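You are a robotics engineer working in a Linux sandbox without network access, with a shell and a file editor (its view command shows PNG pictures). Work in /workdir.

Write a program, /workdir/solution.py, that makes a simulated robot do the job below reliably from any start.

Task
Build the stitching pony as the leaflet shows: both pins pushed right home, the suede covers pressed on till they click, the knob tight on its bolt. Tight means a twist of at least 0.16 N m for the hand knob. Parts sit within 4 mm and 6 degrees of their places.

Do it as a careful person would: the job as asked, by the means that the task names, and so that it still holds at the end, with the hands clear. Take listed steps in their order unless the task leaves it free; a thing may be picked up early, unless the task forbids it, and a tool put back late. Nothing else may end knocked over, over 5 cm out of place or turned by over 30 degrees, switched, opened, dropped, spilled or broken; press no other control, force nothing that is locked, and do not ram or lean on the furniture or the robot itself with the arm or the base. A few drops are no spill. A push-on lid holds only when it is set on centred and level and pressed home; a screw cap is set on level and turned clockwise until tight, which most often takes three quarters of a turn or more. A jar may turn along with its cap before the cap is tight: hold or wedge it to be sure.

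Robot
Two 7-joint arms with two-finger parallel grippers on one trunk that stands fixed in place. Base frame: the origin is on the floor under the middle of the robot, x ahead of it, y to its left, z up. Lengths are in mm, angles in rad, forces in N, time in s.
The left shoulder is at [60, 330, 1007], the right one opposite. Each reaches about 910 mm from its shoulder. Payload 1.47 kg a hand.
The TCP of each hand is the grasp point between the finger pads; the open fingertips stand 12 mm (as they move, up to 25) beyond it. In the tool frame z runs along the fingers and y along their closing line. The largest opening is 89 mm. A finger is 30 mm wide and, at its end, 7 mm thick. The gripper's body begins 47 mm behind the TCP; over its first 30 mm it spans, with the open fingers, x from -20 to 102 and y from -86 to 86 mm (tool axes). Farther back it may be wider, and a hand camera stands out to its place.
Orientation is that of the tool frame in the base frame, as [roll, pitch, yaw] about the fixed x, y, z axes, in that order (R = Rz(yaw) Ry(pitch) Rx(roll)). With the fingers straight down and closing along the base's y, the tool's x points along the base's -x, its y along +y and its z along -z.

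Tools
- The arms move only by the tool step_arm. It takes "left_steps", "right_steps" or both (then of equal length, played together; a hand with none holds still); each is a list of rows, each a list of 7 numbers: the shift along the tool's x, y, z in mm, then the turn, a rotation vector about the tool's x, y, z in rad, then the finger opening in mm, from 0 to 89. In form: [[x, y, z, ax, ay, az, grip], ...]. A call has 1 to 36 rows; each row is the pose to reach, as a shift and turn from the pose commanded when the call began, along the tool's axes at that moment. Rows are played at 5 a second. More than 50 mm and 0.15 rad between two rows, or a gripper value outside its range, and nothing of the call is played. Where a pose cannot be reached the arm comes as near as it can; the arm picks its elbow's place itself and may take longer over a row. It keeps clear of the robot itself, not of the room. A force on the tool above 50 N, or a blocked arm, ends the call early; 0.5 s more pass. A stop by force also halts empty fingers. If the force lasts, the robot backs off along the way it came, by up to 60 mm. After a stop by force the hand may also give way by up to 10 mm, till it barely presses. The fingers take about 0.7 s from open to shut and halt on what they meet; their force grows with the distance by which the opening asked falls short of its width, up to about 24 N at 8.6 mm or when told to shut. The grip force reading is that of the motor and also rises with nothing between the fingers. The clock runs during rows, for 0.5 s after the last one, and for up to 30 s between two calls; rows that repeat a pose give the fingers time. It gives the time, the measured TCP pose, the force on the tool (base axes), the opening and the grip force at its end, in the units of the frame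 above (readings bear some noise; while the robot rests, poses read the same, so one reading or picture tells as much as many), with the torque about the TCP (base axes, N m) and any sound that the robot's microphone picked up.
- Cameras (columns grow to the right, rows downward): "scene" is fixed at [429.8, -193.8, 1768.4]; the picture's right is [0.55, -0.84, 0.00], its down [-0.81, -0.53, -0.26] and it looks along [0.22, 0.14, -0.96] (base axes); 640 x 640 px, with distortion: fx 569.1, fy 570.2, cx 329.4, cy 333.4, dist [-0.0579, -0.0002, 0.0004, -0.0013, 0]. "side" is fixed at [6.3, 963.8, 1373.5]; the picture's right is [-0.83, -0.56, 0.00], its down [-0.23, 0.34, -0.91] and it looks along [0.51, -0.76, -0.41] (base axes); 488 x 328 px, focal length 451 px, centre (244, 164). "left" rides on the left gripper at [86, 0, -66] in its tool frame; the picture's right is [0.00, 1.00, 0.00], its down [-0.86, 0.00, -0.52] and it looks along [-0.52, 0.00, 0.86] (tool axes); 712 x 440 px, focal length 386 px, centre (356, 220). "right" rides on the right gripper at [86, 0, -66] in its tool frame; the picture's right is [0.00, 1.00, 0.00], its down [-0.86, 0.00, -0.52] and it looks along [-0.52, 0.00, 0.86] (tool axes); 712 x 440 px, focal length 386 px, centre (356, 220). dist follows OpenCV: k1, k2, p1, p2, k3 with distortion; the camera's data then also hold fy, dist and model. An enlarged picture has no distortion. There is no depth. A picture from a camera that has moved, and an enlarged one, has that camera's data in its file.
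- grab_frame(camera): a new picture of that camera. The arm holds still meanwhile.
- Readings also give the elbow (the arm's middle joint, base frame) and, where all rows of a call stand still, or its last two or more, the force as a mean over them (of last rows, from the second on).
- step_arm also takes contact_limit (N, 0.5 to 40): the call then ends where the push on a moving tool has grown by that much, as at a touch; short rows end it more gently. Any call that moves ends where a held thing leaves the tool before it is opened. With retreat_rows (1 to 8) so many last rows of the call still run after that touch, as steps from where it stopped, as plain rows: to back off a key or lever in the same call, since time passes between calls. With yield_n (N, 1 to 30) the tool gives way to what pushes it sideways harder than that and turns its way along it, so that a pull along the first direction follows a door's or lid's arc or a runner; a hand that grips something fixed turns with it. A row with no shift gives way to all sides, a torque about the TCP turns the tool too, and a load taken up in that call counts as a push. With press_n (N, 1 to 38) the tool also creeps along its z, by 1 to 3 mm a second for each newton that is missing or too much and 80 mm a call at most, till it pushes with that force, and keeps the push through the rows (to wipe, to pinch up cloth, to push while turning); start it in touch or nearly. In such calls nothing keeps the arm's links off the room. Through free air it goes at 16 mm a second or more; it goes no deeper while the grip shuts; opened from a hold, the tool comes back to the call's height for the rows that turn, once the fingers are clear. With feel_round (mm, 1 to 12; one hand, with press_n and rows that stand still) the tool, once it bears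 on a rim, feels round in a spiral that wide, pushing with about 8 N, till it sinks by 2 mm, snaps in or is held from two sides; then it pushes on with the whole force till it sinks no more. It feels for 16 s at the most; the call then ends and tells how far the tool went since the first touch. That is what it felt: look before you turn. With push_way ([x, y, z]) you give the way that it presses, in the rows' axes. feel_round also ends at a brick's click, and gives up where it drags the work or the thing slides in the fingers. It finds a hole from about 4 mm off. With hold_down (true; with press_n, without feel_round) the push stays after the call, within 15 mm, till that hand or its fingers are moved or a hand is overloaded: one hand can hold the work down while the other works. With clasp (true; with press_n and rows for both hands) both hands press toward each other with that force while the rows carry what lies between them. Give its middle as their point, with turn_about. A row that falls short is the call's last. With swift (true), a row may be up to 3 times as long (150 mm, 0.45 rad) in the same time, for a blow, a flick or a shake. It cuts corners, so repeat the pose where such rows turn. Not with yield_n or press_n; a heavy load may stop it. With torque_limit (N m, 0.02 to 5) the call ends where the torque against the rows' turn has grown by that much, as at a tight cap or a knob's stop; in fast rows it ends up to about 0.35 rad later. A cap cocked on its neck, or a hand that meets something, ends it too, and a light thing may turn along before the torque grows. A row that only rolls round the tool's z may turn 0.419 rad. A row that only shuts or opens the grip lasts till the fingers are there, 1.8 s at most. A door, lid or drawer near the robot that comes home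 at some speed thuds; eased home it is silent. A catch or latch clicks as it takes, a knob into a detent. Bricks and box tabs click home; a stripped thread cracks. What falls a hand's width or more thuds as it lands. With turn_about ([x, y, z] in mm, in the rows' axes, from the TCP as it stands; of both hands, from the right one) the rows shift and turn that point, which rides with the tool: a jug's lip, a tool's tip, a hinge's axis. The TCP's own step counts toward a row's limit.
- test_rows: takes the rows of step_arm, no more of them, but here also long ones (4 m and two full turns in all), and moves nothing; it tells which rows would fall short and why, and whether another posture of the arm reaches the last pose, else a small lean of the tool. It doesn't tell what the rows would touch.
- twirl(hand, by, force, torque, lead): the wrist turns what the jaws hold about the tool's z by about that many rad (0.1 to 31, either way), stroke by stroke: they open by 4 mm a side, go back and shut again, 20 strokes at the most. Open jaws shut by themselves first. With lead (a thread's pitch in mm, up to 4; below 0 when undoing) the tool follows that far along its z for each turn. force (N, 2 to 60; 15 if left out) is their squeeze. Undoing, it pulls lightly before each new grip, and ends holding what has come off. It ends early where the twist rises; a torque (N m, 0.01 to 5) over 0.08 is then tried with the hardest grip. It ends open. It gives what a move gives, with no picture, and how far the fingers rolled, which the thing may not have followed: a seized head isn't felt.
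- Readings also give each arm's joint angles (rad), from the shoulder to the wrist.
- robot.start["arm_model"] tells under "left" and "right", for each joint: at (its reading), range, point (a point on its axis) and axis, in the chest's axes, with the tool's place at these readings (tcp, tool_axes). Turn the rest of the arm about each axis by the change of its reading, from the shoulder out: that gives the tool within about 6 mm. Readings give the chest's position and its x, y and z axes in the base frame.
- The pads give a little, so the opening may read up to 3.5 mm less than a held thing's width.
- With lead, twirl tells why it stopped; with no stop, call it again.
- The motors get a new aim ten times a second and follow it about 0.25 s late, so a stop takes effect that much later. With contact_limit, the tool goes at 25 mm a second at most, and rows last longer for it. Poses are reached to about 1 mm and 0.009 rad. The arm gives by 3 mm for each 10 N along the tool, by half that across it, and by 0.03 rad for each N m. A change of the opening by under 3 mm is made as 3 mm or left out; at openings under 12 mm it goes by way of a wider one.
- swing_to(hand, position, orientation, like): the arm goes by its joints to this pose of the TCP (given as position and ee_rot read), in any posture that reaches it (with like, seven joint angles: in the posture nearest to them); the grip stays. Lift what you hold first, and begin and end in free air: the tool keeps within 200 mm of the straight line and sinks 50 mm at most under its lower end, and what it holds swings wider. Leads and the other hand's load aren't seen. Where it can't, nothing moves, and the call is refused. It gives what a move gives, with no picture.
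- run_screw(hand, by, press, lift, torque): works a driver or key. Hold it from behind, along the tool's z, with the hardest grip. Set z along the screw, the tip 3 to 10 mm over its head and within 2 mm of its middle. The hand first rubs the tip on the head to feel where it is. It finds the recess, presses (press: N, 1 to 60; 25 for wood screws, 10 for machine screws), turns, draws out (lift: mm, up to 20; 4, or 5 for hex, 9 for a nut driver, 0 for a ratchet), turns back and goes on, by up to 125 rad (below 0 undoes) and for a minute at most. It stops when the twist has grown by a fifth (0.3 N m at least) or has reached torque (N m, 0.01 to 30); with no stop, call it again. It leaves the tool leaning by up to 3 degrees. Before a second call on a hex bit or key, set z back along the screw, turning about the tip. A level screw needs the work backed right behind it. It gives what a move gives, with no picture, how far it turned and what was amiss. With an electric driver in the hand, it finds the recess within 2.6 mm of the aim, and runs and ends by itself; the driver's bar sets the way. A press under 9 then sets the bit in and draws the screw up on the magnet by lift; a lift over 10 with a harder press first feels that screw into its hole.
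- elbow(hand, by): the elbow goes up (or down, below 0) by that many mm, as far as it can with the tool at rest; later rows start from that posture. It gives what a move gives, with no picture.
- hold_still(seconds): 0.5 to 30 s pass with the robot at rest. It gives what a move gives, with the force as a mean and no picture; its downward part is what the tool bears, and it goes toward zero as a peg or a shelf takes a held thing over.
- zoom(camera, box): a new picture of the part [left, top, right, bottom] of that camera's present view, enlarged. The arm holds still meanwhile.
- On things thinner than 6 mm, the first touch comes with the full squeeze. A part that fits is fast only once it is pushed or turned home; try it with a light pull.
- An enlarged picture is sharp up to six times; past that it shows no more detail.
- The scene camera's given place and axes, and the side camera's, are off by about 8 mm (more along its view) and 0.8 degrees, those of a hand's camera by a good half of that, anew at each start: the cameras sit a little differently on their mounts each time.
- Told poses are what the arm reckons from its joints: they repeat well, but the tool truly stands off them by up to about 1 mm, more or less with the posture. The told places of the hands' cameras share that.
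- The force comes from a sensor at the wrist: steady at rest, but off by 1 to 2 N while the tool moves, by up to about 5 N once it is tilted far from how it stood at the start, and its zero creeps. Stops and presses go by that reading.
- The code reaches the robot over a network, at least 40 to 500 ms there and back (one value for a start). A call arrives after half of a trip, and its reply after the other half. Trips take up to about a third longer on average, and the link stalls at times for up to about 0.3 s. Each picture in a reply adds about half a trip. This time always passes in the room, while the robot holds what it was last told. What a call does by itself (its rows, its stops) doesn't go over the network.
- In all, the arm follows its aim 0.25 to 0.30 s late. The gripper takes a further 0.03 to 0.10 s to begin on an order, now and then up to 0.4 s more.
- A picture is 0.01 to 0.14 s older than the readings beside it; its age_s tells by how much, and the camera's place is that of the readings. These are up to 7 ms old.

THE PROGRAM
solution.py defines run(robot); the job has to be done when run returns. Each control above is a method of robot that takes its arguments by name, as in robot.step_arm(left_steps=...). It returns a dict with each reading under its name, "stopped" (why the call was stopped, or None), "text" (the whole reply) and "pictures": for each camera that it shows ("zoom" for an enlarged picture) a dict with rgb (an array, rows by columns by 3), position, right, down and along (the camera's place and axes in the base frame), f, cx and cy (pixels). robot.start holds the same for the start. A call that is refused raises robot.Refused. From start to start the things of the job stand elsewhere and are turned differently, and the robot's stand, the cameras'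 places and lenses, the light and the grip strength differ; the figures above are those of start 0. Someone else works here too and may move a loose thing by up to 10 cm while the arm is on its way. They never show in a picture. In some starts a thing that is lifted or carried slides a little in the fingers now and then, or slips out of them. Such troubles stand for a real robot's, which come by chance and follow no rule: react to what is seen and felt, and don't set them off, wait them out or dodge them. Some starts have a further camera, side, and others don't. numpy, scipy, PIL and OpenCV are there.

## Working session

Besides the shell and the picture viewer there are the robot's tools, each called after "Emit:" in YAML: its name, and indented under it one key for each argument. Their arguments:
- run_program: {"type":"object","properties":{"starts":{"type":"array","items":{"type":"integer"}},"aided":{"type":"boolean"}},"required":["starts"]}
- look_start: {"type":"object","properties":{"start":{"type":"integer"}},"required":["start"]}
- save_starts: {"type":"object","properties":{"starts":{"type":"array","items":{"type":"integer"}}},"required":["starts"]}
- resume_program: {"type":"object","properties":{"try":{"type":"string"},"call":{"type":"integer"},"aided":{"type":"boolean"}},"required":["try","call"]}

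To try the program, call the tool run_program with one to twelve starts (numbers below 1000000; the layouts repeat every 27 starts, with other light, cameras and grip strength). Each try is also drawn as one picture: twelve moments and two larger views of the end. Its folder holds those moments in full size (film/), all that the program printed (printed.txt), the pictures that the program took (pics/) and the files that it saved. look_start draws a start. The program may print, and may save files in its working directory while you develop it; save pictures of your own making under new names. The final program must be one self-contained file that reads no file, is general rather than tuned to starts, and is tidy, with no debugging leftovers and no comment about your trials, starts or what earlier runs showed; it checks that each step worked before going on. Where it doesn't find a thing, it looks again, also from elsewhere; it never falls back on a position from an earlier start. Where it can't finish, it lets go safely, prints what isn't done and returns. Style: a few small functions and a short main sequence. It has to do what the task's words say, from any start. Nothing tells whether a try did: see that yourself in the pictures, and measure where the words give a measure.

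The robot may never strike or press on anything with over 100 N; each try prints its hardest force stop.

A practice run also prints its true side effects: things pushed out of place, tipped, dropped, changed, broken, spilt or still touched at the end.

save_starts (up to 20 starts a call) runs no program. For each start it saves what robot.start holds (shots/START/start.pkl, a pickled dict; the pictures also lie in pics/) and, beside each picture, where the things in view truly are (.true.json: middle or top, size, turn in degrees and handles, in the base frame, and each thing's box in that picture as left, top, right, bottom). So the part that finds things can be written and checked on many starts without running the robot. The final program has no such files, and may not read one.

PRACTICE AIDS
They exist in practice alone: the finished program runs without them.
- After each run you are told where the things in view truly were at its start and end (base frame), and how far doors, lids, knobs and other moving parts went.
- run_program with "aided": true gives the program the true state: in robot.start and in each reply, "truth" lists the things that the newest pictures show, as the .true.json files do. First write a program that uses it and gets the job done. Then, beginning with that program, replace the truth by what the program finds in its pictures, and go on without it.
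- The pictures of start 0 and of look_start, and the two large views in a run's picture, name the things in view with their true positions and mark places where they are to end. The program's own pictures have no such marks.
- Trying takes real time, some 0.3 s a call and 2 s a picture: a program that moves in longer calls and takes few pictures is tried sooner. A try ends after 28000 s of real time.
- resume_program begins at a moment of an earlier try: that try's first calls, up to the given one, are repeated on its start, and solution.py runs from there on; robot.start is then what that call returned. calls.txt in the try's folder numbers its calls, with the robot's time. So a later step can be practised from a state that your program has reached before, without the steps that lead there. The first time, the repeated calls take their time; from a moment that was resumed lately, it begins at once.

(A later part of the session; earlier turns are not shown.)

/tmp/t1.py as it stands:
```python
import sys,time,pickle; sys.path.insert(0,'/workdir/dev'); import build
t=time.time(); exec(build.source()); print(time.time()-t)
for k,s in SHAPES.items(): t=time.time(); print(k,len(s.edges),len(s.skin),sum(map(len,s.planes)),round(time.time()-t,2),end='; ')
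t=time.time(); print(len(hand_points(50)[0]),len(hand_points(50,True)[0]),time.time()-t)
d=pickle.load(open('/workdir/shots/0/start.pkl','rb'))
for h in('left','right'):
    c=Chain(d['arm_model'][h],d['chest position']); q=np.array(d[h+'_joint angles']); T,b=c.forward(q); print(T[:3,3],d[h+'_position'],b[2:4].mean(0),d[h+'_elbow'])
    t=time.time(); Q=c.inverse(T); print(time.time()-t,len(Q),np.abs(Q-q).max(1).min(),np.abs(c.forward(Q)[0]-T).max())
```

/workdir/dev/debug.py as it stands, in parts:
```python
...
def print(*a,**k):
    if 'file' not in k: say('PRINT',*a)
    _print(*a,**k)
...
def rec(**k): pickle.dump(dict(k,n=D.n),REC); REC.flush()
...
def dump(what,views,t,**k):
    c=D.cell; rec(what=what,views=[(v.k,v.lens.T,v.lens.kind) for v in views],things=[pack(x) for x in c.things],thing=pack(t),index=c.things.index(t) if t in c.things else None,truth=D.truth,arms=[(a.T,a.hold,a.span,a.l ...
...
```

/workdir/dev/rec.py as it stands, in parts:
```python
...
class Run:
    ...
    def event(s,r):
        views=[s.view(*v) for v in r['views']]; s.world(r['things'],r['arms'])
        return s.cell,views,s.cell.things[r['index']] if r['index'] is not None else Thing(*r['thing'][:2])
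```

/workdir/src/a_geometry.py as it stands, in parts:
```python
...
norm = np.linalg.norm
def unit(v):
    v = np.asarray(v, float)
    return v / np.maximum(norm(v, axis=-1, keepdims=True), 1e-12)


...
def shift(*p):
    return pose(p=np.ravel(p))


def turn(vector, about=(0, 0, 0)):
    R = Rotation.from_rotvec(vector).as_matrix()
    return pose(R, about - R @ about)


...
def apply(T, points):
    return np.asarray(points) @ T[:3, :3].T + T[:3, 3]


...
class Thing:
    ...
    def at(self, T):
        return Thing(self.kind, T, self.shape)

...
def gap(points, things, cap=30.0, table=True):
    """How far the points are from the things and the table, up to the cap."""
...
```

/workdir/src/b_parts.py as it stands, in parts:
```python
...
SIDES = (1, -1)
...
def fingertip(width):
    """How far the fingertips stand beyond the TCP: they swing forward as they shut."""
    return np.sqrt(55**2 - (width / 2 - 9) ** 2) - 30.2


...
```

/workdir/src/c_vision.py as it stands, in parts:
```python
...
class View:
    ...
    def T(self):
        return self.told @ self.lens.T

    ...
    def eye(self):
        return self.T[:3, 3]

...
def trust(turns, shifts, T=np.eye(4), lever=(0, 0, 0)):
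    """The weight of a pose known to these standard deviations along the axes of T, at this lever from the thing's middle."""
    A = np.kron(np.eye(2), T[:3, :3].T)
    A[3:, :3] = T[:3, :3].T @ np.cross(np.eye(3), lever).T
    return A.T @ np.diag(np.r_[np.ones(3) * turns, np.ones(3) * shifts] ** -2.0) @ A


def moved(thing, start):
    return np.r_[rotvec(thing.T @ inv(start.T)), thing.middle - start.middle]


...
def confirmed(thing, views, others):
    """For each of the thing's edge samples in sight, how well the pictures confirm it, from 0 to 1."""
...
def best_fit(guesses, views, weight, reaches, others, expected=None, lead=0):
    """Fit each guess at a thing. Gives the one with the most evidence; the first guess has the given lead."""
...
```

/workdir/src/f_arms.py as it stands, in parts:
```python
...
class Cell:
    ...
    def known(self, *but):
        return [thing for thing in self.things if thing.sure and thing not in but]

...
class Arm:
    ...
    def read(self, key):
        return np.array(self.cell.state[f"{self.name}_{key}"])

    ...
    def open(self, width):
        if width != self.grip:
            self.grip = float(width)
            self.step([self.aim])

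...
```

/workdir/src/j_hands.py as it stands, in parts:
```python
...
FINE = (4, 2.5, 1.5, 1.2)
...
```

```bash
cd /workdir; cat src/c_vision.py; cat dev/debug.py; cat dev/load3.py; cat dev/rec.py
```

```text
# ---------------------------------------------------------------- fitting shapes to pictures

def lens():
    return Thing("lens", np.eye(4), Balls(np.zeros((1, 3)), np.zeros(1)))


class View:
    """A picture without distortion. Its lens is a Thing whose pose corrects the camera's told place."""

    def __init__(self, picture, lens, blockers=()):
        self.f, self.lens, self.blockers = picture["f"], lens, list(blockers)
        self.centre, self.colours = np.array([picture["cx"], picture["cy"]]) - 0.5, {}
        axes = np.c_[picture["right"], picture["down"], picture["along"]]
        self.told = pose(Rotation.from_matrix(axes).as_matrix(), picture["position"])
        self.levels = [cv2.GaussianBlur(np.array(picture["rgb"], np.uint8), (0, 0), 0.7)]
        for _ in range(3):
            self.levels.append(cv2.pyrDown(self.levels[-1]))

    @property
    def T(self):
        return self.told @ self.lens.T

    @property
    def eye(self):
        return self.T[:3, 3]

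    def project(self, points):
        local = apply(inv(self.T), points)
        return self.f * local[..., :2] / np.maximum(local[..., 2:], 1) + self.centre, local[..., 2]

    def covers(self, pixels, border=0):
        height, width = self.levels[0].shape[:2]
        u, v = pixels[..., 0], pixels[..., 1]
        return (u > border) & (v > border) & (u < width - 1 - border) & (v < height - 1 - border)


def in_sight(points, eye, things, margin=1.0):
    """Which points no thing hides from the eye."""
    seen, centre = np.ones(len(points), bool), points.mean(0)
    spread, sight = norm(points - centre, axis=1).max(), centre - eye
    for thing in things:
        nearest = eye + sight * np.clip((thing.middle - eye) @ sight / (sight @ sight), 0, 1)
        if norm(thing.middle - nearest) < thing.shape.radius + spread + margin:
            seen &= ~thing.hides(points, eye, margin)
    return seen


def edge_offsets(view, pixels, tangents, reach):
    """How far (px) across each pixel's tangent the likeliest edge lies, and how sure that is."""
    level = int(np.clip(np.log2(reach / 6), 0, 3))
    scale, normals = 2**level, tangents[:, ::-1] * [1, -1]
    count = int(2 * reach / scale) + 3
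    steps = np.arange(-count, count + 1) / 2
    lines = pixels[:, None] / scale + steps[:, None] * normals[:, None]
    profile = np.mean([cv2.remap(view.levels[level], (lines + k * tangents[:, None]).astype(np.float32), None,
                                 cv2.INTER_CUBIC, borderMode=cv2.BORDER_REPLICATE) for k in (-1.5, 0, 1.5)], axis=0)
    slope = norm((profile[:, 2:] - profile[:, :-2]) / (profile.mean(1, keepdims=True) + 25), axis=2)
    before, here, after, steps = slope[:, :-2], slope[:, 1:-1], slope[:, 2:], steps[2:-2]
    merit = ((here >= after) & (here > before)) * np.sqrt(here) * np.exp(-(steps * scale / reach) ** 2)
    best = np.arange(len(pixels)), merit.argmax(1)
    a, b, c = before[best], here[best], after[best]
    offsets = steps[best[1]] + np.clip((a - c) / np.minimum(a - 2 * b + c, -1e-6), -1, 1) / 4
    return offsets * scale, np.clip((b - 0.02) / 0.06, 0, 1) * (merit[best] > 0)


def match_edges(view, thing, reach, others):
    """For the thing's edges in sight: point, direction across, offset (mm), sureness and pixel size (mm)."""
    pixel, depth = view.project(thing.middle)
    if depth < 20 or not view.covers(pixel, -view.f * thing.shape.radius / depth):
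        return None
    edges = thing.shape.outline(apply(inv(thing.T), view.eye))
    points = apply(thing.T, edges[:, :3])
    pixels, depth = view.project(points)
    keep = view.covers(pixels, 4) & (depth > 20)
    if keep.sum() > 2:
        keep &= in_sight(points, view.eye, [other for other in (*others, *view.blockers) if other is not thing])
    if keep.sum() < 3:
        return None
    points, pixels, size = points[keep], pixels[keep], depth[keep] / view.f
    tangents = unit(view.project(points + 0.1 * edges[keep, 3:6] @ thing.T[:3, :3].T)[0] - pixels)
    offsets, sure = edge_offsets(view, pixels, tangents, max(2.5, reach / np.median(size)))
    normals = tangents[:, ::-1] * [1, -1]
    across = np.c_[normals, -((pixels - view.centre) * normals).sum(1) / view.f] @ view.T[:3, :3].T
    return points, across, offsets * size, sure, size


def trust(turns, shifts, T=np.eye(4), lever=(0, 0, 0)):
    """The weight of a pose known to these standard deviations along the axes of T, at this lever from the thing's middle."""
    A = np.kron(np.eye(2), T[:3, :3].T)
    A[3:, :3] = T[:3, :3].T @ np.cross(np.eye(3), lever).T
    return A.T @ np.diag(np.r_[np.ones(3) * turns, np.ones(3) * shifts] ** -2.0) @ A


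def moved(thing, start):
    return np.r_[rotvec(thing.T @ inv(start.T)), thing.middle - start.middle]


LOOSE = trust(0.15, 10)
LEVEL = trust((0.001, 0.001, 0.2), (10, 10, 0.7))
MOUNT = trust(0.015, 8)


def fit(free, views, reaches, others=()):
    """Move the free things and lenses, given with their trust, until their edges lie on the pictures' edges."""
    slots = {thing: slice(6 * k, 6 * k + 6) for k, thing in enumerate(free)}
    starts, prior = {thing: thing.at(thing.T) for thing in free}, block_diag(*free.values())
    bodies = [thing for thing in free if "lens" not in thing.kind]
    for reach in reaches:
        rows = [np.zeros((1, len(prior) + 2))]
        for view, thing in itertools.product(views, bodies):
            if found := match_edges(view, thing, reach, [*others, *bodies]):
                points, across, offsets, sure, size = found
                row, R = np.zeros((len(points), len(prior))), view.told[:3, :3]
                row[:, slots[thing]] = np.c_[np.cross(points - thing.middle, across), across]
                if view.lens in free:
                    row[:, slots[view.lens]] = -np.c_[np.cross(points - view.eye, across) @ R, across @ R]
                rows.append(np.c_[row, offsets, 0.1 * sure / (0.2**2 + size**2)])
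        rows = np.vstack(rows)
        J, offsets, weights = rows[:, :-2], rows[:, -2], rows[:, -1]
        pull, step = prior @ np.concatenate([moved(*pair) for pair in starts.items()]), np.zeros(len(prior))
        for share in (1, 0.6, 0.4, 0.25, 0.25):
            JW = J.T * (weights / (1 + ((offsets - J @ step) / (reach * share)) ** 2) ** 2)
            step = np.linalg.solve(JW @ J + prior, JW @ offsets - pull)
        for thing, slot in slots.items():
            thing.T = shift(step[slot][3:]) @ turn(step[slot][:3], thing.middle) @ thing.T


def confirmed(thing, views, others):
    """For each of the thing's edge samples in sight, how well the pictures confirm it, from 0 to 1."""
    marks = [np.zeros(5)]
    for view in views:
        if found := match_edges(view, thing, 1.2, others):
            _, _, offsets, sure, size = found
            marks.append(sure * np.exp(-((offsets / (0.6 + size)) ** 2)))
    return np.concatenate(marks)


Match = collections.namedtuple("Match", "thing share evidence")


def best_fit(guesses, views, weight, reaches, others, expected=None, lead=0):
    """Fit each guess at a thing. Gives the one with the most evidence; the first guess has the given lead."""
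    matches = []
    for guess in guesses:
        fit({guess: weight}, views, reaches, others)
        marks, surprise = confirmed(guess, views, others), moved(guess, expected or guess)
        matches.append(Match(guess, marks.mean(), (marks - 0.45).sum() - min(surprise @ weight @ surprise, 15)))
    return max(matches, key=lambda match: match.evidence + lead * (match is matches[0]))
import os,sys,time,pickle,traceback
exec(open('/workdir/dev/truth.py').read())
np.set_printoptions(precision=1,suppress=True,linewidth=200)
class D: n=0; cell=None; depth=0; truth=[]; pics=0
LOG=open('log.txt','w')
def say(*a):
    print(f"[{D.n} {D.cell.state['clock']:.0f}s c{time.process_time():.0f}]"+' '*D.depth,*a,file=LOG,flush=True)
_print=print
def print(*a,**k):
    if 'file' not in k: say('PRINT',*a)
    _print(*a,**k)
REC=open('rec.pkl','wb')
def rec(**k): pickle.dump(dict(k,n=D.n),REC); REC.flush()
def slim(cell): return {k:v for k,v in cell.state.items() if k.startswith(('left_','right_','clock'))}
def wrap(name,owner=None):
    def deco(f):
        old=getattr(owner,name) if owner else globals()[name]
        def new(*a,**k): return f(old,*a,**k)
        setattr(owner,name,new) if owner else globals().__setitem__(name,new)
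    return deco
@wrap('call',Cell)
def _(old,cell,c,**k):
    D.n+=1; D.cell=cell; before={a.name:(a.joints,a.aim) for a in cell.arms}; t0=cell.state['clock']
    try: r=old(cell,c,**k)
    except Trouble as e: say('REFUSED',str(e)[:150]); rec(what='refused',control=c,args=k,before=before,text=str(e)); raise
    if r.get('pictures'): D.pics+=1; rec(what='picture',k=D.pics,cam=k['camera'],pic={a:b for a,b in list(r['pictures'].values())[0].items() if a!='rgb'},state=slim(cell))
    else: rec(what='move',control=c,args=k,before=before,state=slim(cell),dt=cell.state['clock']-t0,stopped=r['stopped'])
    if r.get('truth'): D.truth=r['truth']
    extra=' | '.join(l for l in r['text'].split('\n') if l and not l.startswith(('left_','right_','clock','chest','right joints','left joints','taken','truth')))
    if extra and (c=='step_arm' or c=='swing_to' and r['stopped']): say('  >',extra.split('; the commanded')[0].replace('the force on the tool changed by as much as was asked','CONTACT')[:260])
    return r
def terr(t):
    c=[np.array(x['centre']) for x in D.truth if NAMES.get(x['name'])==t.kind]
    return f" true{t.middle-min(c,key=lambda p:norm(p-t.middle))}" if c else ''
def shot(views,things,tag,but=()):
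    ims=[]
    for v in views[:4]:
        im=np.clip(255*(v.levels[0]/255.)**0.75,0,255).astype(np.uint8); im=cv2.resize(im,None,fx=1.5,fy=1.5,interpolation=cv2.INTER_CUBIC)
        for t,col in zip(things,((0,255,0),(0,200,255),(255,0,255),(255,255,0))*5):
            P=apply(t.T,t.shape.outline(apply(inv(t.T),v.eye))[:,:3])
            if not len(P): continue
            P=P[in_sight(P,v.eye,[o for o in D.cell.known(t,*but)+v.blockers])]; uv,z=v.project(P)
            for u in (uv[(z>20)&v.covers(uv)]+.5)*1.5-.5: cv2.circle(im,(int(u[0]*16),int(u[1]*16)),16,col,-1,cv2.LINE_AA,4)
        ims.append(im if im.shape[0]<=660 else cv2.resize(im,(im.shape[1]*660//im.shape[0],660),interpolation=cv2.INTER_AREA))
    if ims: cv2.imwrite(f'd{D.n:04d}_{tag}.jpg',np.hstack([np.pad(i,((0,660-i.shape[0]),(0,0),(0,0))) for i in ims])[...,::-1],[1,85])
@wrap('__init__',View)
def _(old,v,*a,**k): old(v,*a,**k); v.k=D.pics
def pack(t): return (t.kind,t.T,t.place,t.sure,t.fast)
def dump(what,views,t,**k):
    c=D.cell; rec(what=what,views=[(v.k,v.lens.T,v.lens.kind) for v in views],things=[pack(x) for x in c.things],thing=pack(t),index=c.things.index(t) if t in c.things else None,truth=D.truth,arms=[(a.T,a.hold,a.span,a.load and c.things.index(a.load)) for a in c.arms],**k)
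def delta(t,T0): return f"d{t.middle-apply(T0,t.shape.middle)} r{np.degrees(rotvec(t.T@inv(T0)))}"
def share(t,views): c,o=D.cell.looks_of(t); m=confirmed(c,views,o); return f"share {m.mean():.2f}/{len(m)}"
@wrap('find')
def _(old,kind,views,*a,**k):
    t,s=old(kind,views,*a,**k); dump('find',views,t,area=a[0],share=s); say('find',kind,t.middle,'up',t.T[2,:3].round(2).tolist(),f'{s:.2f}',len(views),'views'+terr(t))
    if D.depth and len(views)<=4: shot(views,[t],'find_'+kind.replace(' ','_'),[x for x in D.cell.things if x not in a[1]])
    return t,s
@wrap('recheck')
def _(old,cell,t,views,*a):
    T0=t.T; dump('recheck',views,t,weight=a[0],poses=a[1:])
    try: old(cell,t,views,*a)
    finally: say('recheck',t.kind,delta(t,T0),share(t,views),len(views),'views'+terr(t)); (shot(views,[t],'re_'+t.kind.replace(' ','_')) if t.place is None else 0)
@wrap('see_load')
def _(old,arm,views,seat):
    t=arm.load; T0=t.T; dump('load',views,t,arm=arm.name); old(arm,views,seat); R=arm.T[:3,:3]
    say('load',t.kind,'tool d',(t.middle-apply(T0,t.shape.middle))@R,'r',np.degrees(rotvec(t.T@inv(T0)))@R,share(t,views),len(views),'views'+terr(t))
    shot(views,[t]+[x for x in D.cell.built('base',*RESTS) if norm(x.middle-t.middle)<300],'load_'+t.kind)
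@wrap('push')
def _(old,arm,tool,axis,force,pace=1.6):
    r=old(arm,tool,axis,force,pace); e=arm.T[:3,3]-tool[:3,3]
    say(f'push {force} short {-e@axis:.1f} side',e-axis*(e@axis),'F',arm.read('force'),'w',arm.read('width')); return r
@wrap('click')
def _(old,arm,t,tool,axis,reach):
    r=old(arm,t,tool,axis,reach); say('click',r,t.fast,'short %.1f'%((tool-arm.T)[:3,3]@axis),'F',arm.read('force')); return r
@wrap('start_thread')
def _(old,arm,idle):
    r=old(arm,idle); say('thread',r,'idle',idle,'F',arm.read('force')); return r
@wrap('screw')
def _(old,arm,angle,*a,**k):
    r=old(arm,angle,*a,**k); say(f"screw {angle:.2f} -> {r[0]:.2f} Mz {arm.read('moment')@arm.T[:3,2]:.3f} F",arm.read('force')@arm.T[:3,:3],'w',arm.read('width'),'at',arm.T[:3,3],'q7',arm.joints[6].round(2),'elbow',arm.read('elbow')); return r
@wrap('grip')
def _(old,plan,t):
    say('grip',t.kind,plan.arm.name,f'price {plan.price:.1f} w {plan.width}','z',plan.start[:3,2].round(2).tolist(),'->',plan.end[:3,2].round(2).tolist(),'local',(inv(t.T)@plan.start)[:3,3])
    try: return old(plan,t)
    finally: say(' width',plan.arm.read('width'),'F',plan.arm.read('force'))
@wrap('withdraw')
def _(old,arm,t,seat):
    old(arm,t,seat); say(f'rest {t.kind} short {seat.short(t):.1f} fast {t.fast}')
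@wrap('swing',Arm)
def _(old,arm,goal):
    t=arm.cell.state['clock']; old(arm,goal); e=np.abs(arm.joints-goal).max()
    d=norm(arm.chain.forward(arm.joints)[1]-arm.chain.forward(goal)[1],axis=1).max()
    if d>60: say(f'swing {arm.name} ended {e:.1f} rad, {d:.0f} mm off')
def nest(name):
    @wrap(name)
    def _(old,*a,**k):
        say(name.upper(),*[x.kind if isinstance(x,(Thing,Seat)) else x for x in a if isinstance(x,(Thing,Seat,str))],*[f'STAGE {x.T[:3,3]} up{x.T[2,:3]}' for x in a if isinstance(x,Seat) and x.carrier is not D.cell.base]); D.depth+=1
        try: return old(*a,**k)
        finally: D.depth-=1
for name in ('locate','put','steady','press','tighten','set_down','clear_hands','install','lay_base'): nest(name)
def keep(cell):
    T=cell.things
    pickle.dump(dict(n=D.n,things=[(t.kind,t.T,t.place,t.sure,t.fast) for t in T],arms=[(a.lens.T,a.lens.grey,a.grip,a.mount,a.aim) for a in cell.arms],scene=(cell.scene.lens.T,cell.scene.lens.grey),start=D.start,state={k:v for k,v in cell.state.items() if k!='pictures'}),open(f'ck{D.n}.pkl','wb'))
    say('checkpoint',D.n)
def restore(robot,path):
    d=pickle.load(open(path,'rb')); now=dict(robot.start); robot.start.update(d['start']); D.start=d['start']; cell=D.cell=Cell(robot); D.n=d['n']; cell.state.update(d['state']); cell.state.update(now)
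    for k,T,p,s,f in d['things']: t=Thing(k,T); t.place,t.sure,t.fast=p,s,f; cell.things.append(t)
    cell.base=cell.things[0]; cell.front=table_front(cell)[0]; [cell.add(t,t.place) for t in cell.built(*RESTS)[:1]]; cell.scene.lens.T,cell.scene.lens.grey=d['scene']
    for a,x in zip(cell.arms,d['arms']): a.lens.T,a.lens.grey,a.grip,a.mount,a.aim=x; a.T=a.reading()
    return cell
@wrap('clear_hands')
def _(old,cell):
    D.troubles=getattr(D,'troubles',0)+1
    if D.troubles>getattr(D,'most',14) or cell.state['clock']>3000: raise SystemExit('dev stop')
    old(cell)
@wrap('persist')
def _(old,cell,step,*a):
    if getattr(D,'resumed',0) and (step is survey or a and not cell.loose(*a)): return
    if getattr(D,'stop',None) in a: raise Trouble('dev stop')
    old(cell,step,*a); keep(cell)
@wrap('run')
def _(old,robot):
    global Cell
    if RESUME:
        cell=restore(robot,RESUME); rec(what='start',start=D.start); D.resumed=1; Cell=lambda r:cell
    else:
        rec(what='start',start={k:v for k,v in robot.start.items() if k!='truth'}); D.start={k:v for k,v in robot.start.items() if k!='truth'}; D.cell=type('C',(),dict(state=robot.start))
    try: old(robot)
    except SystemExit: _print('DEV STOP')
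    except Exception: say(traceback.format_exc()); _print('CRASH',traceback.format_exc()[-300:])
    import resource; _print('cpu',round(time.process_time()),'MB',resource.getrusage(0).ru_maxrss//1024)
RESUME=None
exec(open('/workdir/dev/rec.py').read())
import sys
np.set_printoptions(precision=1,suppress=True,linewidth=200)
def tru(truth,t):
    c=[np.array(x['centre']) for x in truth if NAMES.get(x['name'])==t.kind]
    if not c: return np.full(3,np.nan)
    m=t.middle; return m-min(c,key=lambda p:norm(p-m))
for run in sys.argv[1:]:
    R=Run(run); last=-99; n=0
    for r in R.recs:
        if r['what']!='load' or r['thing'][0] not in ('cover','pin','bolt'): continue
        fresh=r['n']-last>9; last=r['n']; n+=1
        cell,views,thing=R.event(r); arm=getattr(cell,r['arm'])
        pads,others=(fingertip(arm.span)-8)*Z,cell.known(arm.load)
        slips=[np.eye(4)]+[turn(s*angle*Y,pads) for s in SIDES for angle in (0.15,0.35)]+[shift(6*s*way) for s in SIDES for way in (X,Z)]
        W=lambda skew: trust((skew,0.12,skew),(3,0.5,3),arm.T,apply(arm.T,pads)-thing.middle)
        skew=0.003 if thing.kind=='cover' else 0.03
        kept=best_fit([thing.at(thing.T)],views,20*W(skew),FINE,others)
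        old=best_fit([thing.at(arm.T@s@arm.hold) for s in slips],views,W(skew),FINE,others,thing)
        slips+=[turn(s*0.08*way,pads) for s in SIDES for way in (X,Z)]
        new=best_fit([thing.at(arm.T@s@arm.hold) for s in slips],views,W(0.03),FINE,others,thing)
        own=[(confirmed(m.thing,views[:1],others)-0.45).sum() for m in (kept,old,new)]
        g=[min(m.evidence-kept.evidence,o-own[0]) for m,o in zip((old,new),own[1:])]; lim=8 if len(views)>1 else 30
        if g[1]>lim-3 and g[1]>g[0]+2:
            mv=moved(new.thing,thing); Rt=arm.T[:3,:3]
            print(run,r['n'],thing.kind,'*' if fresh else ' ',len(views),f'kept {kept.share:.2f} {norm(tru(r["truth"],kept.thing)):.1f} old gain {g[0]:.0f} new {new.share:.2f} {norm(tru(r["truth"],new.thing)):.1f} gain {g[1]:.0f} move',mv[3:]@Rt,'rot',np.degrees(mv[:3])@Rt,flush=True)
    print(run,n,'events',flush=True)
exec(open('/workdir/dev/pics.py').read())
def records(run):
    out=[]
    with open(f'/workdir/runs/{run}/rec.pkl','rb') as f:
        while 1:
            try: out.append(pickle.load(f))
            except EOFError: return out
class Run:
    def __init__(s,run):
        s.run=run; s.recs=records(run); s.start=s.recs[0]['start']; s.cell=Cell(types.SimpleNamespace(start=s.start))
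        s.pics={r['k']:r for r in s.recs if r['what']=='picture'}
        s.files=sorted([f for f in glob.glob(f'/workdir/runs/{run}/pics/*.png') if '/000_' not in f],key=lambda f:int(f.split('/')[-1].split('_')[0]))[-len(s.pics):] if s.pics else []
        cks=sorted(glob.glob(f'/workdir/runs/{run}/ck*.pkl'))
        s.ck=pickle.load(open(cks[0],'rb')) if cks else None
    def view(s,k,T,kind='lens'):
        r=s.pics[k]; c=s.cell; c.state.update(r['state'])
        for a in c.arms: a.T=a.reading()
        p=dict(r['pic'],rgb=cv2.imread(s.files[k-1])[...,::-1]); L=lens(); L.T,L.kind=T,kind
        if r['cam']=='scene': v=View(p,L,c.left.body()+c.right.body()); L.grey=s.ck and s.ck['scene'][1]
        else:
            a=getattr(c,r['cam']); v=View(p,L); a.T=v.told@inv(a.mount); v.blockers=a.body()[2:]+a.other.body(); L.grey=s.ck and s.ck['arms'][a is c.right][1]
        v.rgb,v.cam=p['rgb'],r['cam']; return v
    def world(s,things,arms=()):
        c=s.cell; c.things=[]
        for k,T,p,su,f in things:
            if k=='clutter': continue
            t=Thing(k,T); t.place,t.sure,t.fast=p,su,f; c.things.append(t)
        c.base=c.loose('base')[0] if c.loose('base') else c.built('base')[0]
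        for t in c.built(*RESTS)[:1]: c.add(t,t.place)
        for a,(T,hold,span,load) in zip(c.arms,arms): a.T,a.hold,a.span,a.load=T,hold,span,c.things[load] if load is not None else None
    def event(s,r):
        views=[s.view(*v) for v in r['views']]; s.world(r['things'],r['arms'])
        return s.cell,views,s.cell.things[r['index']] if r['index'] is not None else Thing(*r['thing'][:2])
```

```bash
cd /workdir; ls runs | grep 042; cat dev/lg.sh; bash dev/lg.sh 042_start112 225 300 | cut -c1-220
```

```text
042_start112
042_start141
042_start176
042_start204
042_start232
042_start260
042_start288
042_start316
042_start54
042_start82
#!/bin/bash
# lg.sh RUN from_call to_call
awk -v a=$2 -v b=$3 '{n=substr($1,2)+0; if(n>=a&&n<=b)print}' /workdir/runs/$1/log.txt | grep -v "CONTACT" | sed 's/ c[0-9]*\]/]/; s/ views//; s/  */ /g' | cut -c1-${4:-180}
[227 360s] recheck base d[-0.2 -0.5 0.3] r[ 0. 0. -0.] share 0.92/699 3 true[-0.2 0.1 1. ]
[227 360s] load jaw tool d [-0.6 -0. -0.5] r [ 0. 0.2 -0. ] share 0.81/406 3 true[-0.5 0.2 1.2]
[232 365s] recheck base d[ 0.2 -0. -0.1] r[-0. -0. -0.1] share 0.93/847 3 true[0. 0.1 0.9]
[232 365s] recheck jaw d[0.2 0. 0.4] r[-0.3 0.3 -0. ] share 0.86/619 3 true[-0.1 -0.1 1.6]
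[232 365s] rest jaw short 0.6 fast False
[232 365s] checkpoint 232
[232 365s] INSTALL jaw
[232 365s] LOCATE jaw
[239 377s] find jaw [628.5 314.6 845.1] up [-0.01, -0.0, 1.0] 0.92 2 true[ 0.5 -0.4 1.1]
[239 377s] grip jaw left price 2.4 w 50 z [-0.05, 0.7, -0.71] -> [0.0, -0.71, -0.71] local [-4.5 0. 94.5]
[242 382s] recheck jaw d[0.1 0.1 0. ] r[ 0.1 0.1 -0. ] share 0.81/152 1 true[ 0.6 -0.2 1.1]
[245 387s] width 50.0 F [-0.1 0.2 0.6]
[246 390s] PUT jaw
[257 402s] recheck base d[0. 0. 0.] r[0. 0. 0.] share 0.16/1109 3 true[-245. 130.1 0.9]
[258 404s] PRINT Starting this step afresh: the base isn't where it was
[258 404s] CLEAR_HANDS
[262 414s] SET_DOWN
[262 414s] PUT jaw STAGE [622.6 398.7 748.3] up[0. 0. 1.]
[270 422s] recheck jaw board d[0. 0. 0.] r[0. 0. 0.] share 0.16/687 3 true[-183.7 -5.6 -17. ]
[271 424s] PUT jaw STAGE [628.4 308.9 754.5] up[0. 0. 1.]
[277 428s] recheck jaw board d[0. 0. 0.] r[0. 0. 0.] share 0.15/636 3 true[-176.7 56.4 -14. ]
[278 430s] PUT jaw STAGE [622.6 398.8 762.3] up[-0. -0. 1.]
[287 440s] recheck jaw board d[0. 0. 0.] r[0. 0. 0.] share 0.20/354 2 true[ 13.3 -107.6 -0. ]
[297 458s] LOCATE base
```

```bash
cd /workdir; cat dev/slides.py; for r in 040 041 042; do python3 dev/slides.py $r; done 2>&1 | cut -c1-200 | head -100
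```

```text
import re,glob,sys,numpy as np
for f in sorted(sum([glob.glob(f'runs/{r}_start*/log.txt') for r in sys.argv[1:]],[])):
    first=False
    for l in open(f):
        if ' PUT ' in l: first=True
        if 'slipped' in l: print(f.split('/')[1],'SLIP',l.strip()[:100])
        m=re.search(r'\[(\d+) .*load (\w+) tool d \[(.*?)\] r \[(.*?)\] share ([\d.]+)/(\d+) (\d) views true\[(.*?)\]',l)
        if m:
            d,r,t=(np.array(m.group(k).split(),float) for k in (3,4,8))
            if first and (np.linalg.norm(d)>3.5 or np.linalg.norm(t)>4 and m.group(2) not in('base',)): print(f.split('/')[1],m.group(1),m.group(2),'d',d,'r',r,'share',m.group(5),m.group(7),'true',t)
            first=False
040_start1 272 pin d [ 2.4  0.7 -2.5] r [-0.2 -0.2 -0.3] share 0.82 3 true [-0.4 -0.4 -0.3]
040_start1 928 post d [-4.4  0.7  2.1] r [-0.8 -2.7  1.2] share 0.82 2 true [1.  1.2 0.2]
040_start17 134 jaw d [5.2 0.9 2.9] r [-0.1 -0.2 -0. ] share 0.83 2 true [1.2 0.9 0.2]
040_start18 SLIP [122 210s c64] PRINT Starting this step afresh: the jaw slipped out of the left hand
040_start18 288 pin d [-2.4 -0.2 -3.7] r [0.2 3.1 0.2] share 0.91 3 true [-0.3  0.3  0.1]
040_start19 159 jaw d [ 0.2  0.  -0.1] r [-0.   0.4  0. ] share 0.45 1 true [ 0.5  1.2 22.9]
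040_start19 222 jaw d [ 0.2 -0.  -0.4] r [ 0.  -0.3 -0. ] share 0.50 3 true [ 0.4 -0.  23.6]
040_start19 487 cover d [ 0.6 -0.  -0.1] r [ 0.   2.2 -0. ] share 0.67 3 true [-0.7 -0.5  4.7]
040_start4 289 pin d [ 0.3  0.2 -3.9] r [-0.2 -5.5 -0. ] share 0.84 2 true [0.2 1.7 0. ]
040_start4 480 bolt d [-0.1  0.2  0.7] r [-0.1  0.4 -0.1] share 0.48 3 true [-0.6  0.8 -5.9]
040_start4 607 knob d [-1.5  0.6 -3.2] r [0.5 1.9 0.3] share 0.71 3 true [-0.5  0.4  2. ]
040_start4 797 post d [ 1.2 -0.1 -5.1] r [0.4 1.2 0.3] share 0.68 3 true [0.4 2.2 6.5]
040_start4 885 post d [-0.1 -0.  -0. ] r [0.  0.1 0. ] share 0.54 1 true [1.9 2.4 9.2]
040_start6 SLIP [126 222s c56] PRINT Starting this step afresh: the jaw slipped out of the right hand
040_start6 344 pin d [ 4.6  0.9 -0.7] r [ 0.  -0.6 -0.8] share 0.83 2 true [-0.3  0.4  0.2]
041_start200 218 pin d [-0.6  1.1 -3.5] r [-0.2 -0.5 -1. ] share 0.77 3 true [-1.5 -0.4  3.1]
041_start256 SLIP [94 152s c31] PRINT Starting this step afresh: the spacer slipped out of the right hand
041_start256 SLIP [740 1129s c138] PRINT Starting this step afresh: the post slipped out of the right hand
041_start57 413 bolt d [-1.9 -0.1  0.4] r [-0.  -3.1  0.1] share 0.67 3 true [-4.1 -0.2 -0.4]
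041_start86 184 jaw d [-0.9 -0.4  3.6] r [ 0.  0. -0.] share 0.82 3 true [ 0.   0.8 -1.8]
042_start112 SLIP [99 172s c43] PRINT Starting this step afresh: the spacer slipped out of the right hand
042_start112 210 jaw d [ 4.4 -0.8  1.3] r [-0.  -2.7 -0. ] share 0.88 3 true [0.  0.2 0.3]
042_start141 96 spacer d [ 1.8 -0.   1.3] r [0.  1.7 0. ] share 0.40 2 true [-1.   0.5 20. ]
042_start141 SLIP [97 199s c52] PRINT Starting this step afresh: the spacer slipped out of the right hand
042_start176 491 washer d [2.9 0.2 2.8] r [-0.  -0.7  0.6] share 0.91 3 true [ 1.4 -0.8  1.4]
042_start176 692 wax d [-4.7  0.1  0.5] r [-0.1  1.3 -0.1] share 0.92 3 true [ 1.7 -0.4 -0. ]
042_start204 SLIP [63 122s c42] PRINT Starting this step afresh: the base slipped out of the right hand
042_start232 188 jaw d [ 6.  -0.4  1.2] r [ 0.  -1.5 -0. ] share 0.82 2 true [-0.5 -0.9 -0.3]
042_start232 531 bolt d [ 2.2 -0.3  5.9] r [-0.1  2.1  0.2] share 0.72 3 true [-0.5 -1.1 -1.2]
042_start260 272 pin d [-3.8 -0.3  3.3] r [-0.1  2.   0.1] share 0.75 2 true [ 3.3 -4.4 -2.9]
042_start260 609 bolt d [ 0.2 -0.   0.6] r [0.  0.7 0. ] share 0.39 2 true [-2.6  0.7  6.8]
042_start316 174 jaw d [ 5.5 -0.1  5.1] r [ 0.   0.4 -0. ] share 0.90 1 true [ 0.6 -0.6  1.5]
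042_start316 SLIP [736 1219s c186] PRINT Starting this step afresh: the post slipped out of the right hand
042_start316 809 post d [1.1 1.1 7.9] r [ 0.2 22.9 -1.5] share 0.81 3 true [-0.1  1.   1.2]
042_start54 SLIP [67 130s c39] PRINT Starting this step afresh: the base slipped out of the left hand
042_start54 SLIP [91 171s c43] PRINT Starting this step afresh: the base slipped out of the left hand
042_start54 230 jaw d [10.4 -1.3  8.9] r [ 0.1 -0.8 -0.1] share 0.85 3 true [-0.  -0.5  0.4]
042_start54 569 knob d [-0.1 -0.  -0.5] r [-0.   0.5  0. ] share 0.37 3 true [ -0.1 -14.2   1.3]
042_start54 681 knob d [ 0. -0.  0.] r [-0. -0.  0.] share 0.38 1 true [-0.1 -0.  16.3]
042_start82 72 base d [-2.1  0.1  3.8] r [ 0.   0.8 -0.1] share 0.93 1 true [ 0.8 -0.4  0.7]
```

```bash
cd /workdir; for x in "040_start18 122" "040_start6 126" "041_start256 94" "041_start256 740" "042_start112 99" "042_start204 63" "042_start316 736" "042_start54 67" "042_start54 91"; do set -- $x; echo "== $x"; bash dev/lg.sh $1 $(($2-9)) $2 200 | tail -5; done; cat dev/t1.py
```

```text
== 040_start18 122
[118 203s] recheck jaw d[ 0.1 -0.5 0.1] r[ 0.7 0. -0.1] share 0.87/153 1 true[ 0.6 -0. 0.7]
[121 207s] width 16.0 F [0. 0. 0.6]
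[122 210s] > stopped in row 8 (left hand): the held thing left the tool
[122 210s] PRINT Starting this step afresh: the jaw slipped out of the left hand
[122 210s] CLEAR_HANDS
== 040_start6 126
[122 215s] recheck jaw d[0. 0.9 0.2] r[-0. 0.2 0.1] share 0.84/221 1 true[ 0.4 0.6 -0.2]
[125 221s] width 49.9 F [-0.2 -0.8 0.1]
[126 222s] > stopped in row 6 (right hand): the held thing left the tool
[126 222s] PRINT Starting this step afresh: the jaw slipped out of the right hand
[126 222s] CLEAR_HANDS
== 041_start256 94
[90 145s] recheck spacer d[-0.2 1.2 0.1] r[-0.9 -0.2 -0.1] share 0.93/104 1 true[-0.1 0.5 -0.1]
[93 150s] width 30.0 F [-0.3 0. 0.3]
[94 152s] > stopped in row 6 (right hand): the held thing left the tool
[94 152s] PRINT Starting this step afresh: the spacer slipped out of the right hand
[94 152s] CLEAR_HANDS
== 041_start256 740
[736 1121s] recheck post d[-0.7 0.5 -0.8] r[-0.2 -0.5 0. ] share 0.85/93 1 true[-0. 0.9 -0.3]
[739 1128s] width 10.0 F [0.1 0.2 0. ]
[740 1129s] > stopped in row 6 (right hand): the held thing left the tool
[740 1129s] PRINT Starting this step afresh: the post slipped out of the right hand
[740 1129s] CLEAR_HANDS
== 042_start112 99
[95 166s] recheck spacer d[0.6 0.1 0.1] r[ 0.5 -0.5 -0.8] share 0.94/104 1 true[0.4 0.1 1.8]
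[98 171s] width 30.0 F [0.3 0.6 0.1]
[99 172s] > stopped in row 7 (right hand): the held thing left the tool
[99 172s] PRINT Starting this step afresh: the spacer slipped out of the right hand
[99 172s] CLEAR_HANDS
== 042_start204 63
[59 114s] recheck base d[-0.1 -0.1 0.5] r[-0.1 0.1 0. ] share 0.92/508 1 true[-0. 0.8 0.5]
[62 120s] width 76.0 F [-0.1 0.1 0.1]
[63 122s] > stopped in row 8 (right hand): the held thing left the tool
[63 122s] PRINT Starting this step afresh: the base slipped out of the right hand
[63 122s] CLEAR_HANDS
== 042_start316 736
[734 1214s] PUT post
[735 1214s] REFUSED swing_to was refused: it found no way there; nothing moved
[736 1219s] > heard: thud, thud | stopped in row 21 (right hand): the held thing left the tool
[736 1219s] PRINT Starting this step afresh: the post slipped out of the right hand
[736 1219s] CLEAR_HANDS
== 042_start54 67
[65 125s] width 76.0 F [-0.4 1.1 0.4]
[66 128s] PUT base STAGE [605.6 3.2 740. ] up[0. 0. 1.]
[67 130s] > stopped (left hand): the held thing left the tool
[67 130s] PRINT Starting this step afresh: the base slipped out of the left hand
[67 130s] CLEAR_HANDS
== 042_start54 91
[87 163s] recheck base d[ 0.1 -0. -0.1] r[0.1 0. 0.1] share 0.93/458 1 true[0.8 0.1 0.7]
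[90 168s] width 76.0 F [ 0.4 -0.2 -0.6]
[91 171s] > stopped in row 8 (left hand): the held thing left the tool
[91 171s] PRINT Starting this step afresh: the base slipped out of the left hand
[91 171s] CLEAR_HANDS
import pickle,numpy as np,sys
np.set_printoptions(precision=2,suppress=True)
def recs(run):
    f=open(f'/workdir/runs/{run}/rec.pkl','rb'); R=[]
    while True:
        try: R.append(pickle.load(f))
        except EOFError: return R
run,a,b=sys.argv[1],int(sys.argv[2]),int(sys.argv[3])
for r in recs(run):
    if r['what']=='move' and a<=r['n']<=b:
        s=r['state']; rows=r['args'].get('right_steps') or r['args'].get('left_steps')
        print(r['n'],r['control'][:4],'L' if 'left_steps' in r['args'] else 'R',np.array(rows[-1]) if rows else '',{k:v for k,v in r['args'].items() if k.endswith(('limit','_n'))},'STOP' if r['stopped'] else '','R',s['right_position'],s['right_force'],'L',s['left_position'],s['left_force'])
```

```bash
cd /workdir; cat dev/pics.py | head -30; cat > dev/load4.py <<'EOF'
exec(open('/workdir/dev/rec.py').read())
import sys
np.set_printoptions(precision=1,suppress=True,linewidth=200)
def tru(truth,t):
    c=[np.array(x['centre']) for x in truth if NAMES.get(x['name'])==t.kind]
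    if not c: return np.full(3,np.nan)
    m=t.middle; return m-min(c,key=lambda p:norm(p-m))
def study(arm,views,thing,down,truth):
    pads,others=(fingertip(arm.span)-8)*Z,arm.cell.known(arm.load)
    slips=[np.eye(4)]+[turn(s*angle*Y,pads) for s in SIDES for angle in (0.15,0.35)]+[shift(6*s*way) for s in SIDES for way in (X,Z)]
    slips+=[turn(0.08*s*way,pads) for s in SIDES for way in (X,Z) if thing.kind in ("pin","cover","bolt")]
    skew=0.003 if thing.kind in ("spacer","jaw") else 0.03
    W=trust((skew,0.12,skew),(3,0.5,3),arm.T,apply(arm.T,pads)-thing.middle)
    kept=best_fit([thing.at(thing.T)],views,20*W,FINE,others)
    near=best_fit([thing.at(arm.T@s@arm.hold) for s in slips],views,W,FINE,others,thing)
    ways=[unit(d*(1,0,1)) for d in (down,-arm.T[2,:3])]
    if ways[0]@ways[1]>0.98: ways=ways[:1]
    fars=[shift(by*w) for w in ways for by in range(12,62 if thing.kind in('jaw','post') else 30,6)]
    far=best_fit([thing.at(arm.T@s@arm.hold) for s in fars],views,W,FINE,others,thing)
    Rt=arm.T[:3,:3]; out={}
    for name,m in (('kept',kept),('near',near),('far',far)):
        mv=moved(m.thing,thing); marks=[confirmed(m.thing,[v],others) for v in views]
        out[name]=dict(share=m.share,ev=m.evidence,per=[(x-0.45).sum() for x in marks],cnt=[len(x)-5 for x in marks],err=tru(truth,m.thing),d=mv[3:]@Rt,r=np.degrees(mv[:3])@Rt,pen=gap(apply(m.thing.T,thing.shape.skin),others).min())
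    return out
for run in sys.argv[1:]:
    R=Run(run); res=[]; down={}; fresh={}
    for r in R.recs:
        if r['what']=='recheck' and len(r['views'])==1:
            cam=R.pics[r['views'][0][0]]['cam']; a=r['arms'][cam=='right']
            if a[3] is None and a[2] is None: down[cam]=-a[0][2,:3]; fresh[cam]=True
        if r['what']!='load': continue
        cell,views,thing=R.event(r); arm=getattr(cell,r['arm']); first=fresh.get(arm.name); fresh[arm.name]=False
        e=dict(run=run,n=r['n'],kind=thing.kind,first=first,cams=[v.cam for v in views],busy=arm.other.span is not None,all=study(arm,views,thing,down[arm.name],r['truth']))
        if first and len(views)>1: e['own']=study(arm,views[:1],thing,down[arm.name],r['truth'])
        res.append(e)
    pickle.dump(res,open(f'/tmp/load4_{run}.pkl','wb')); print(run,len(res),flush=True)
EOF
export OMP_NUM_THREADS=1 OPENBLAS_NUM_THREADS=1
A=$(ls runs | grep -E "^042_"); B=$(ls runs | grep -E "^(040|041)_")
(python3 dev/load4.py $A $(echo $B | cut -d' ' -f1-5) > /tmp/l4a.txt 2>&1 &) ; (python3 dev/load4.py $(echo $B | cut -d' ' -f6-) > /tmp/l4b.txt 2>&1 &); sleep 100; cat /tmp/l4a.txt /tmp/l4b.txt
```

```text
exec(open('/workdir/dev/sv.py').read())
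def crop(v,things,c,radius,size):
    (u,w),z=v.project(c); h=radius*v.f/max(z,20); s=size/2/h; M=np.array([[s,0,size/2-s*u],[0,s,size/2-s*w]])
    im=cv2.warpAffine(np.clip(255*(v.rgb/255.)**0.75,0,255).astype(np.uint8),M,(size,size),flags=cv2.INTER_CUBIC)
    for t,col in zip(things,((0,255,0),(0,200,255),(255,0,255),(255,255,0))*5):
        P=apply(t.T,t.shape.outline(apply(inv(t.T),v.eye))[:,:3])
        if not len(P): continue
        P=P[in_sight(P,v.eye,[o for o in things if o is not t]+v.blockers)]; uv,z=v.project(P)
        for p in uv[z>20]@M[:,:2].T+M[:,2]:
            if abs(p).max()<2000: cv2.circle(im,(int(p[0]*16),int(p[1]*16)),16,col,-1,cv2.LINE_AA,4)
    return im
042_start112 14
042_start141 3
042_start176 37
042_start204 57
040_start17 35
040_start18 52
```

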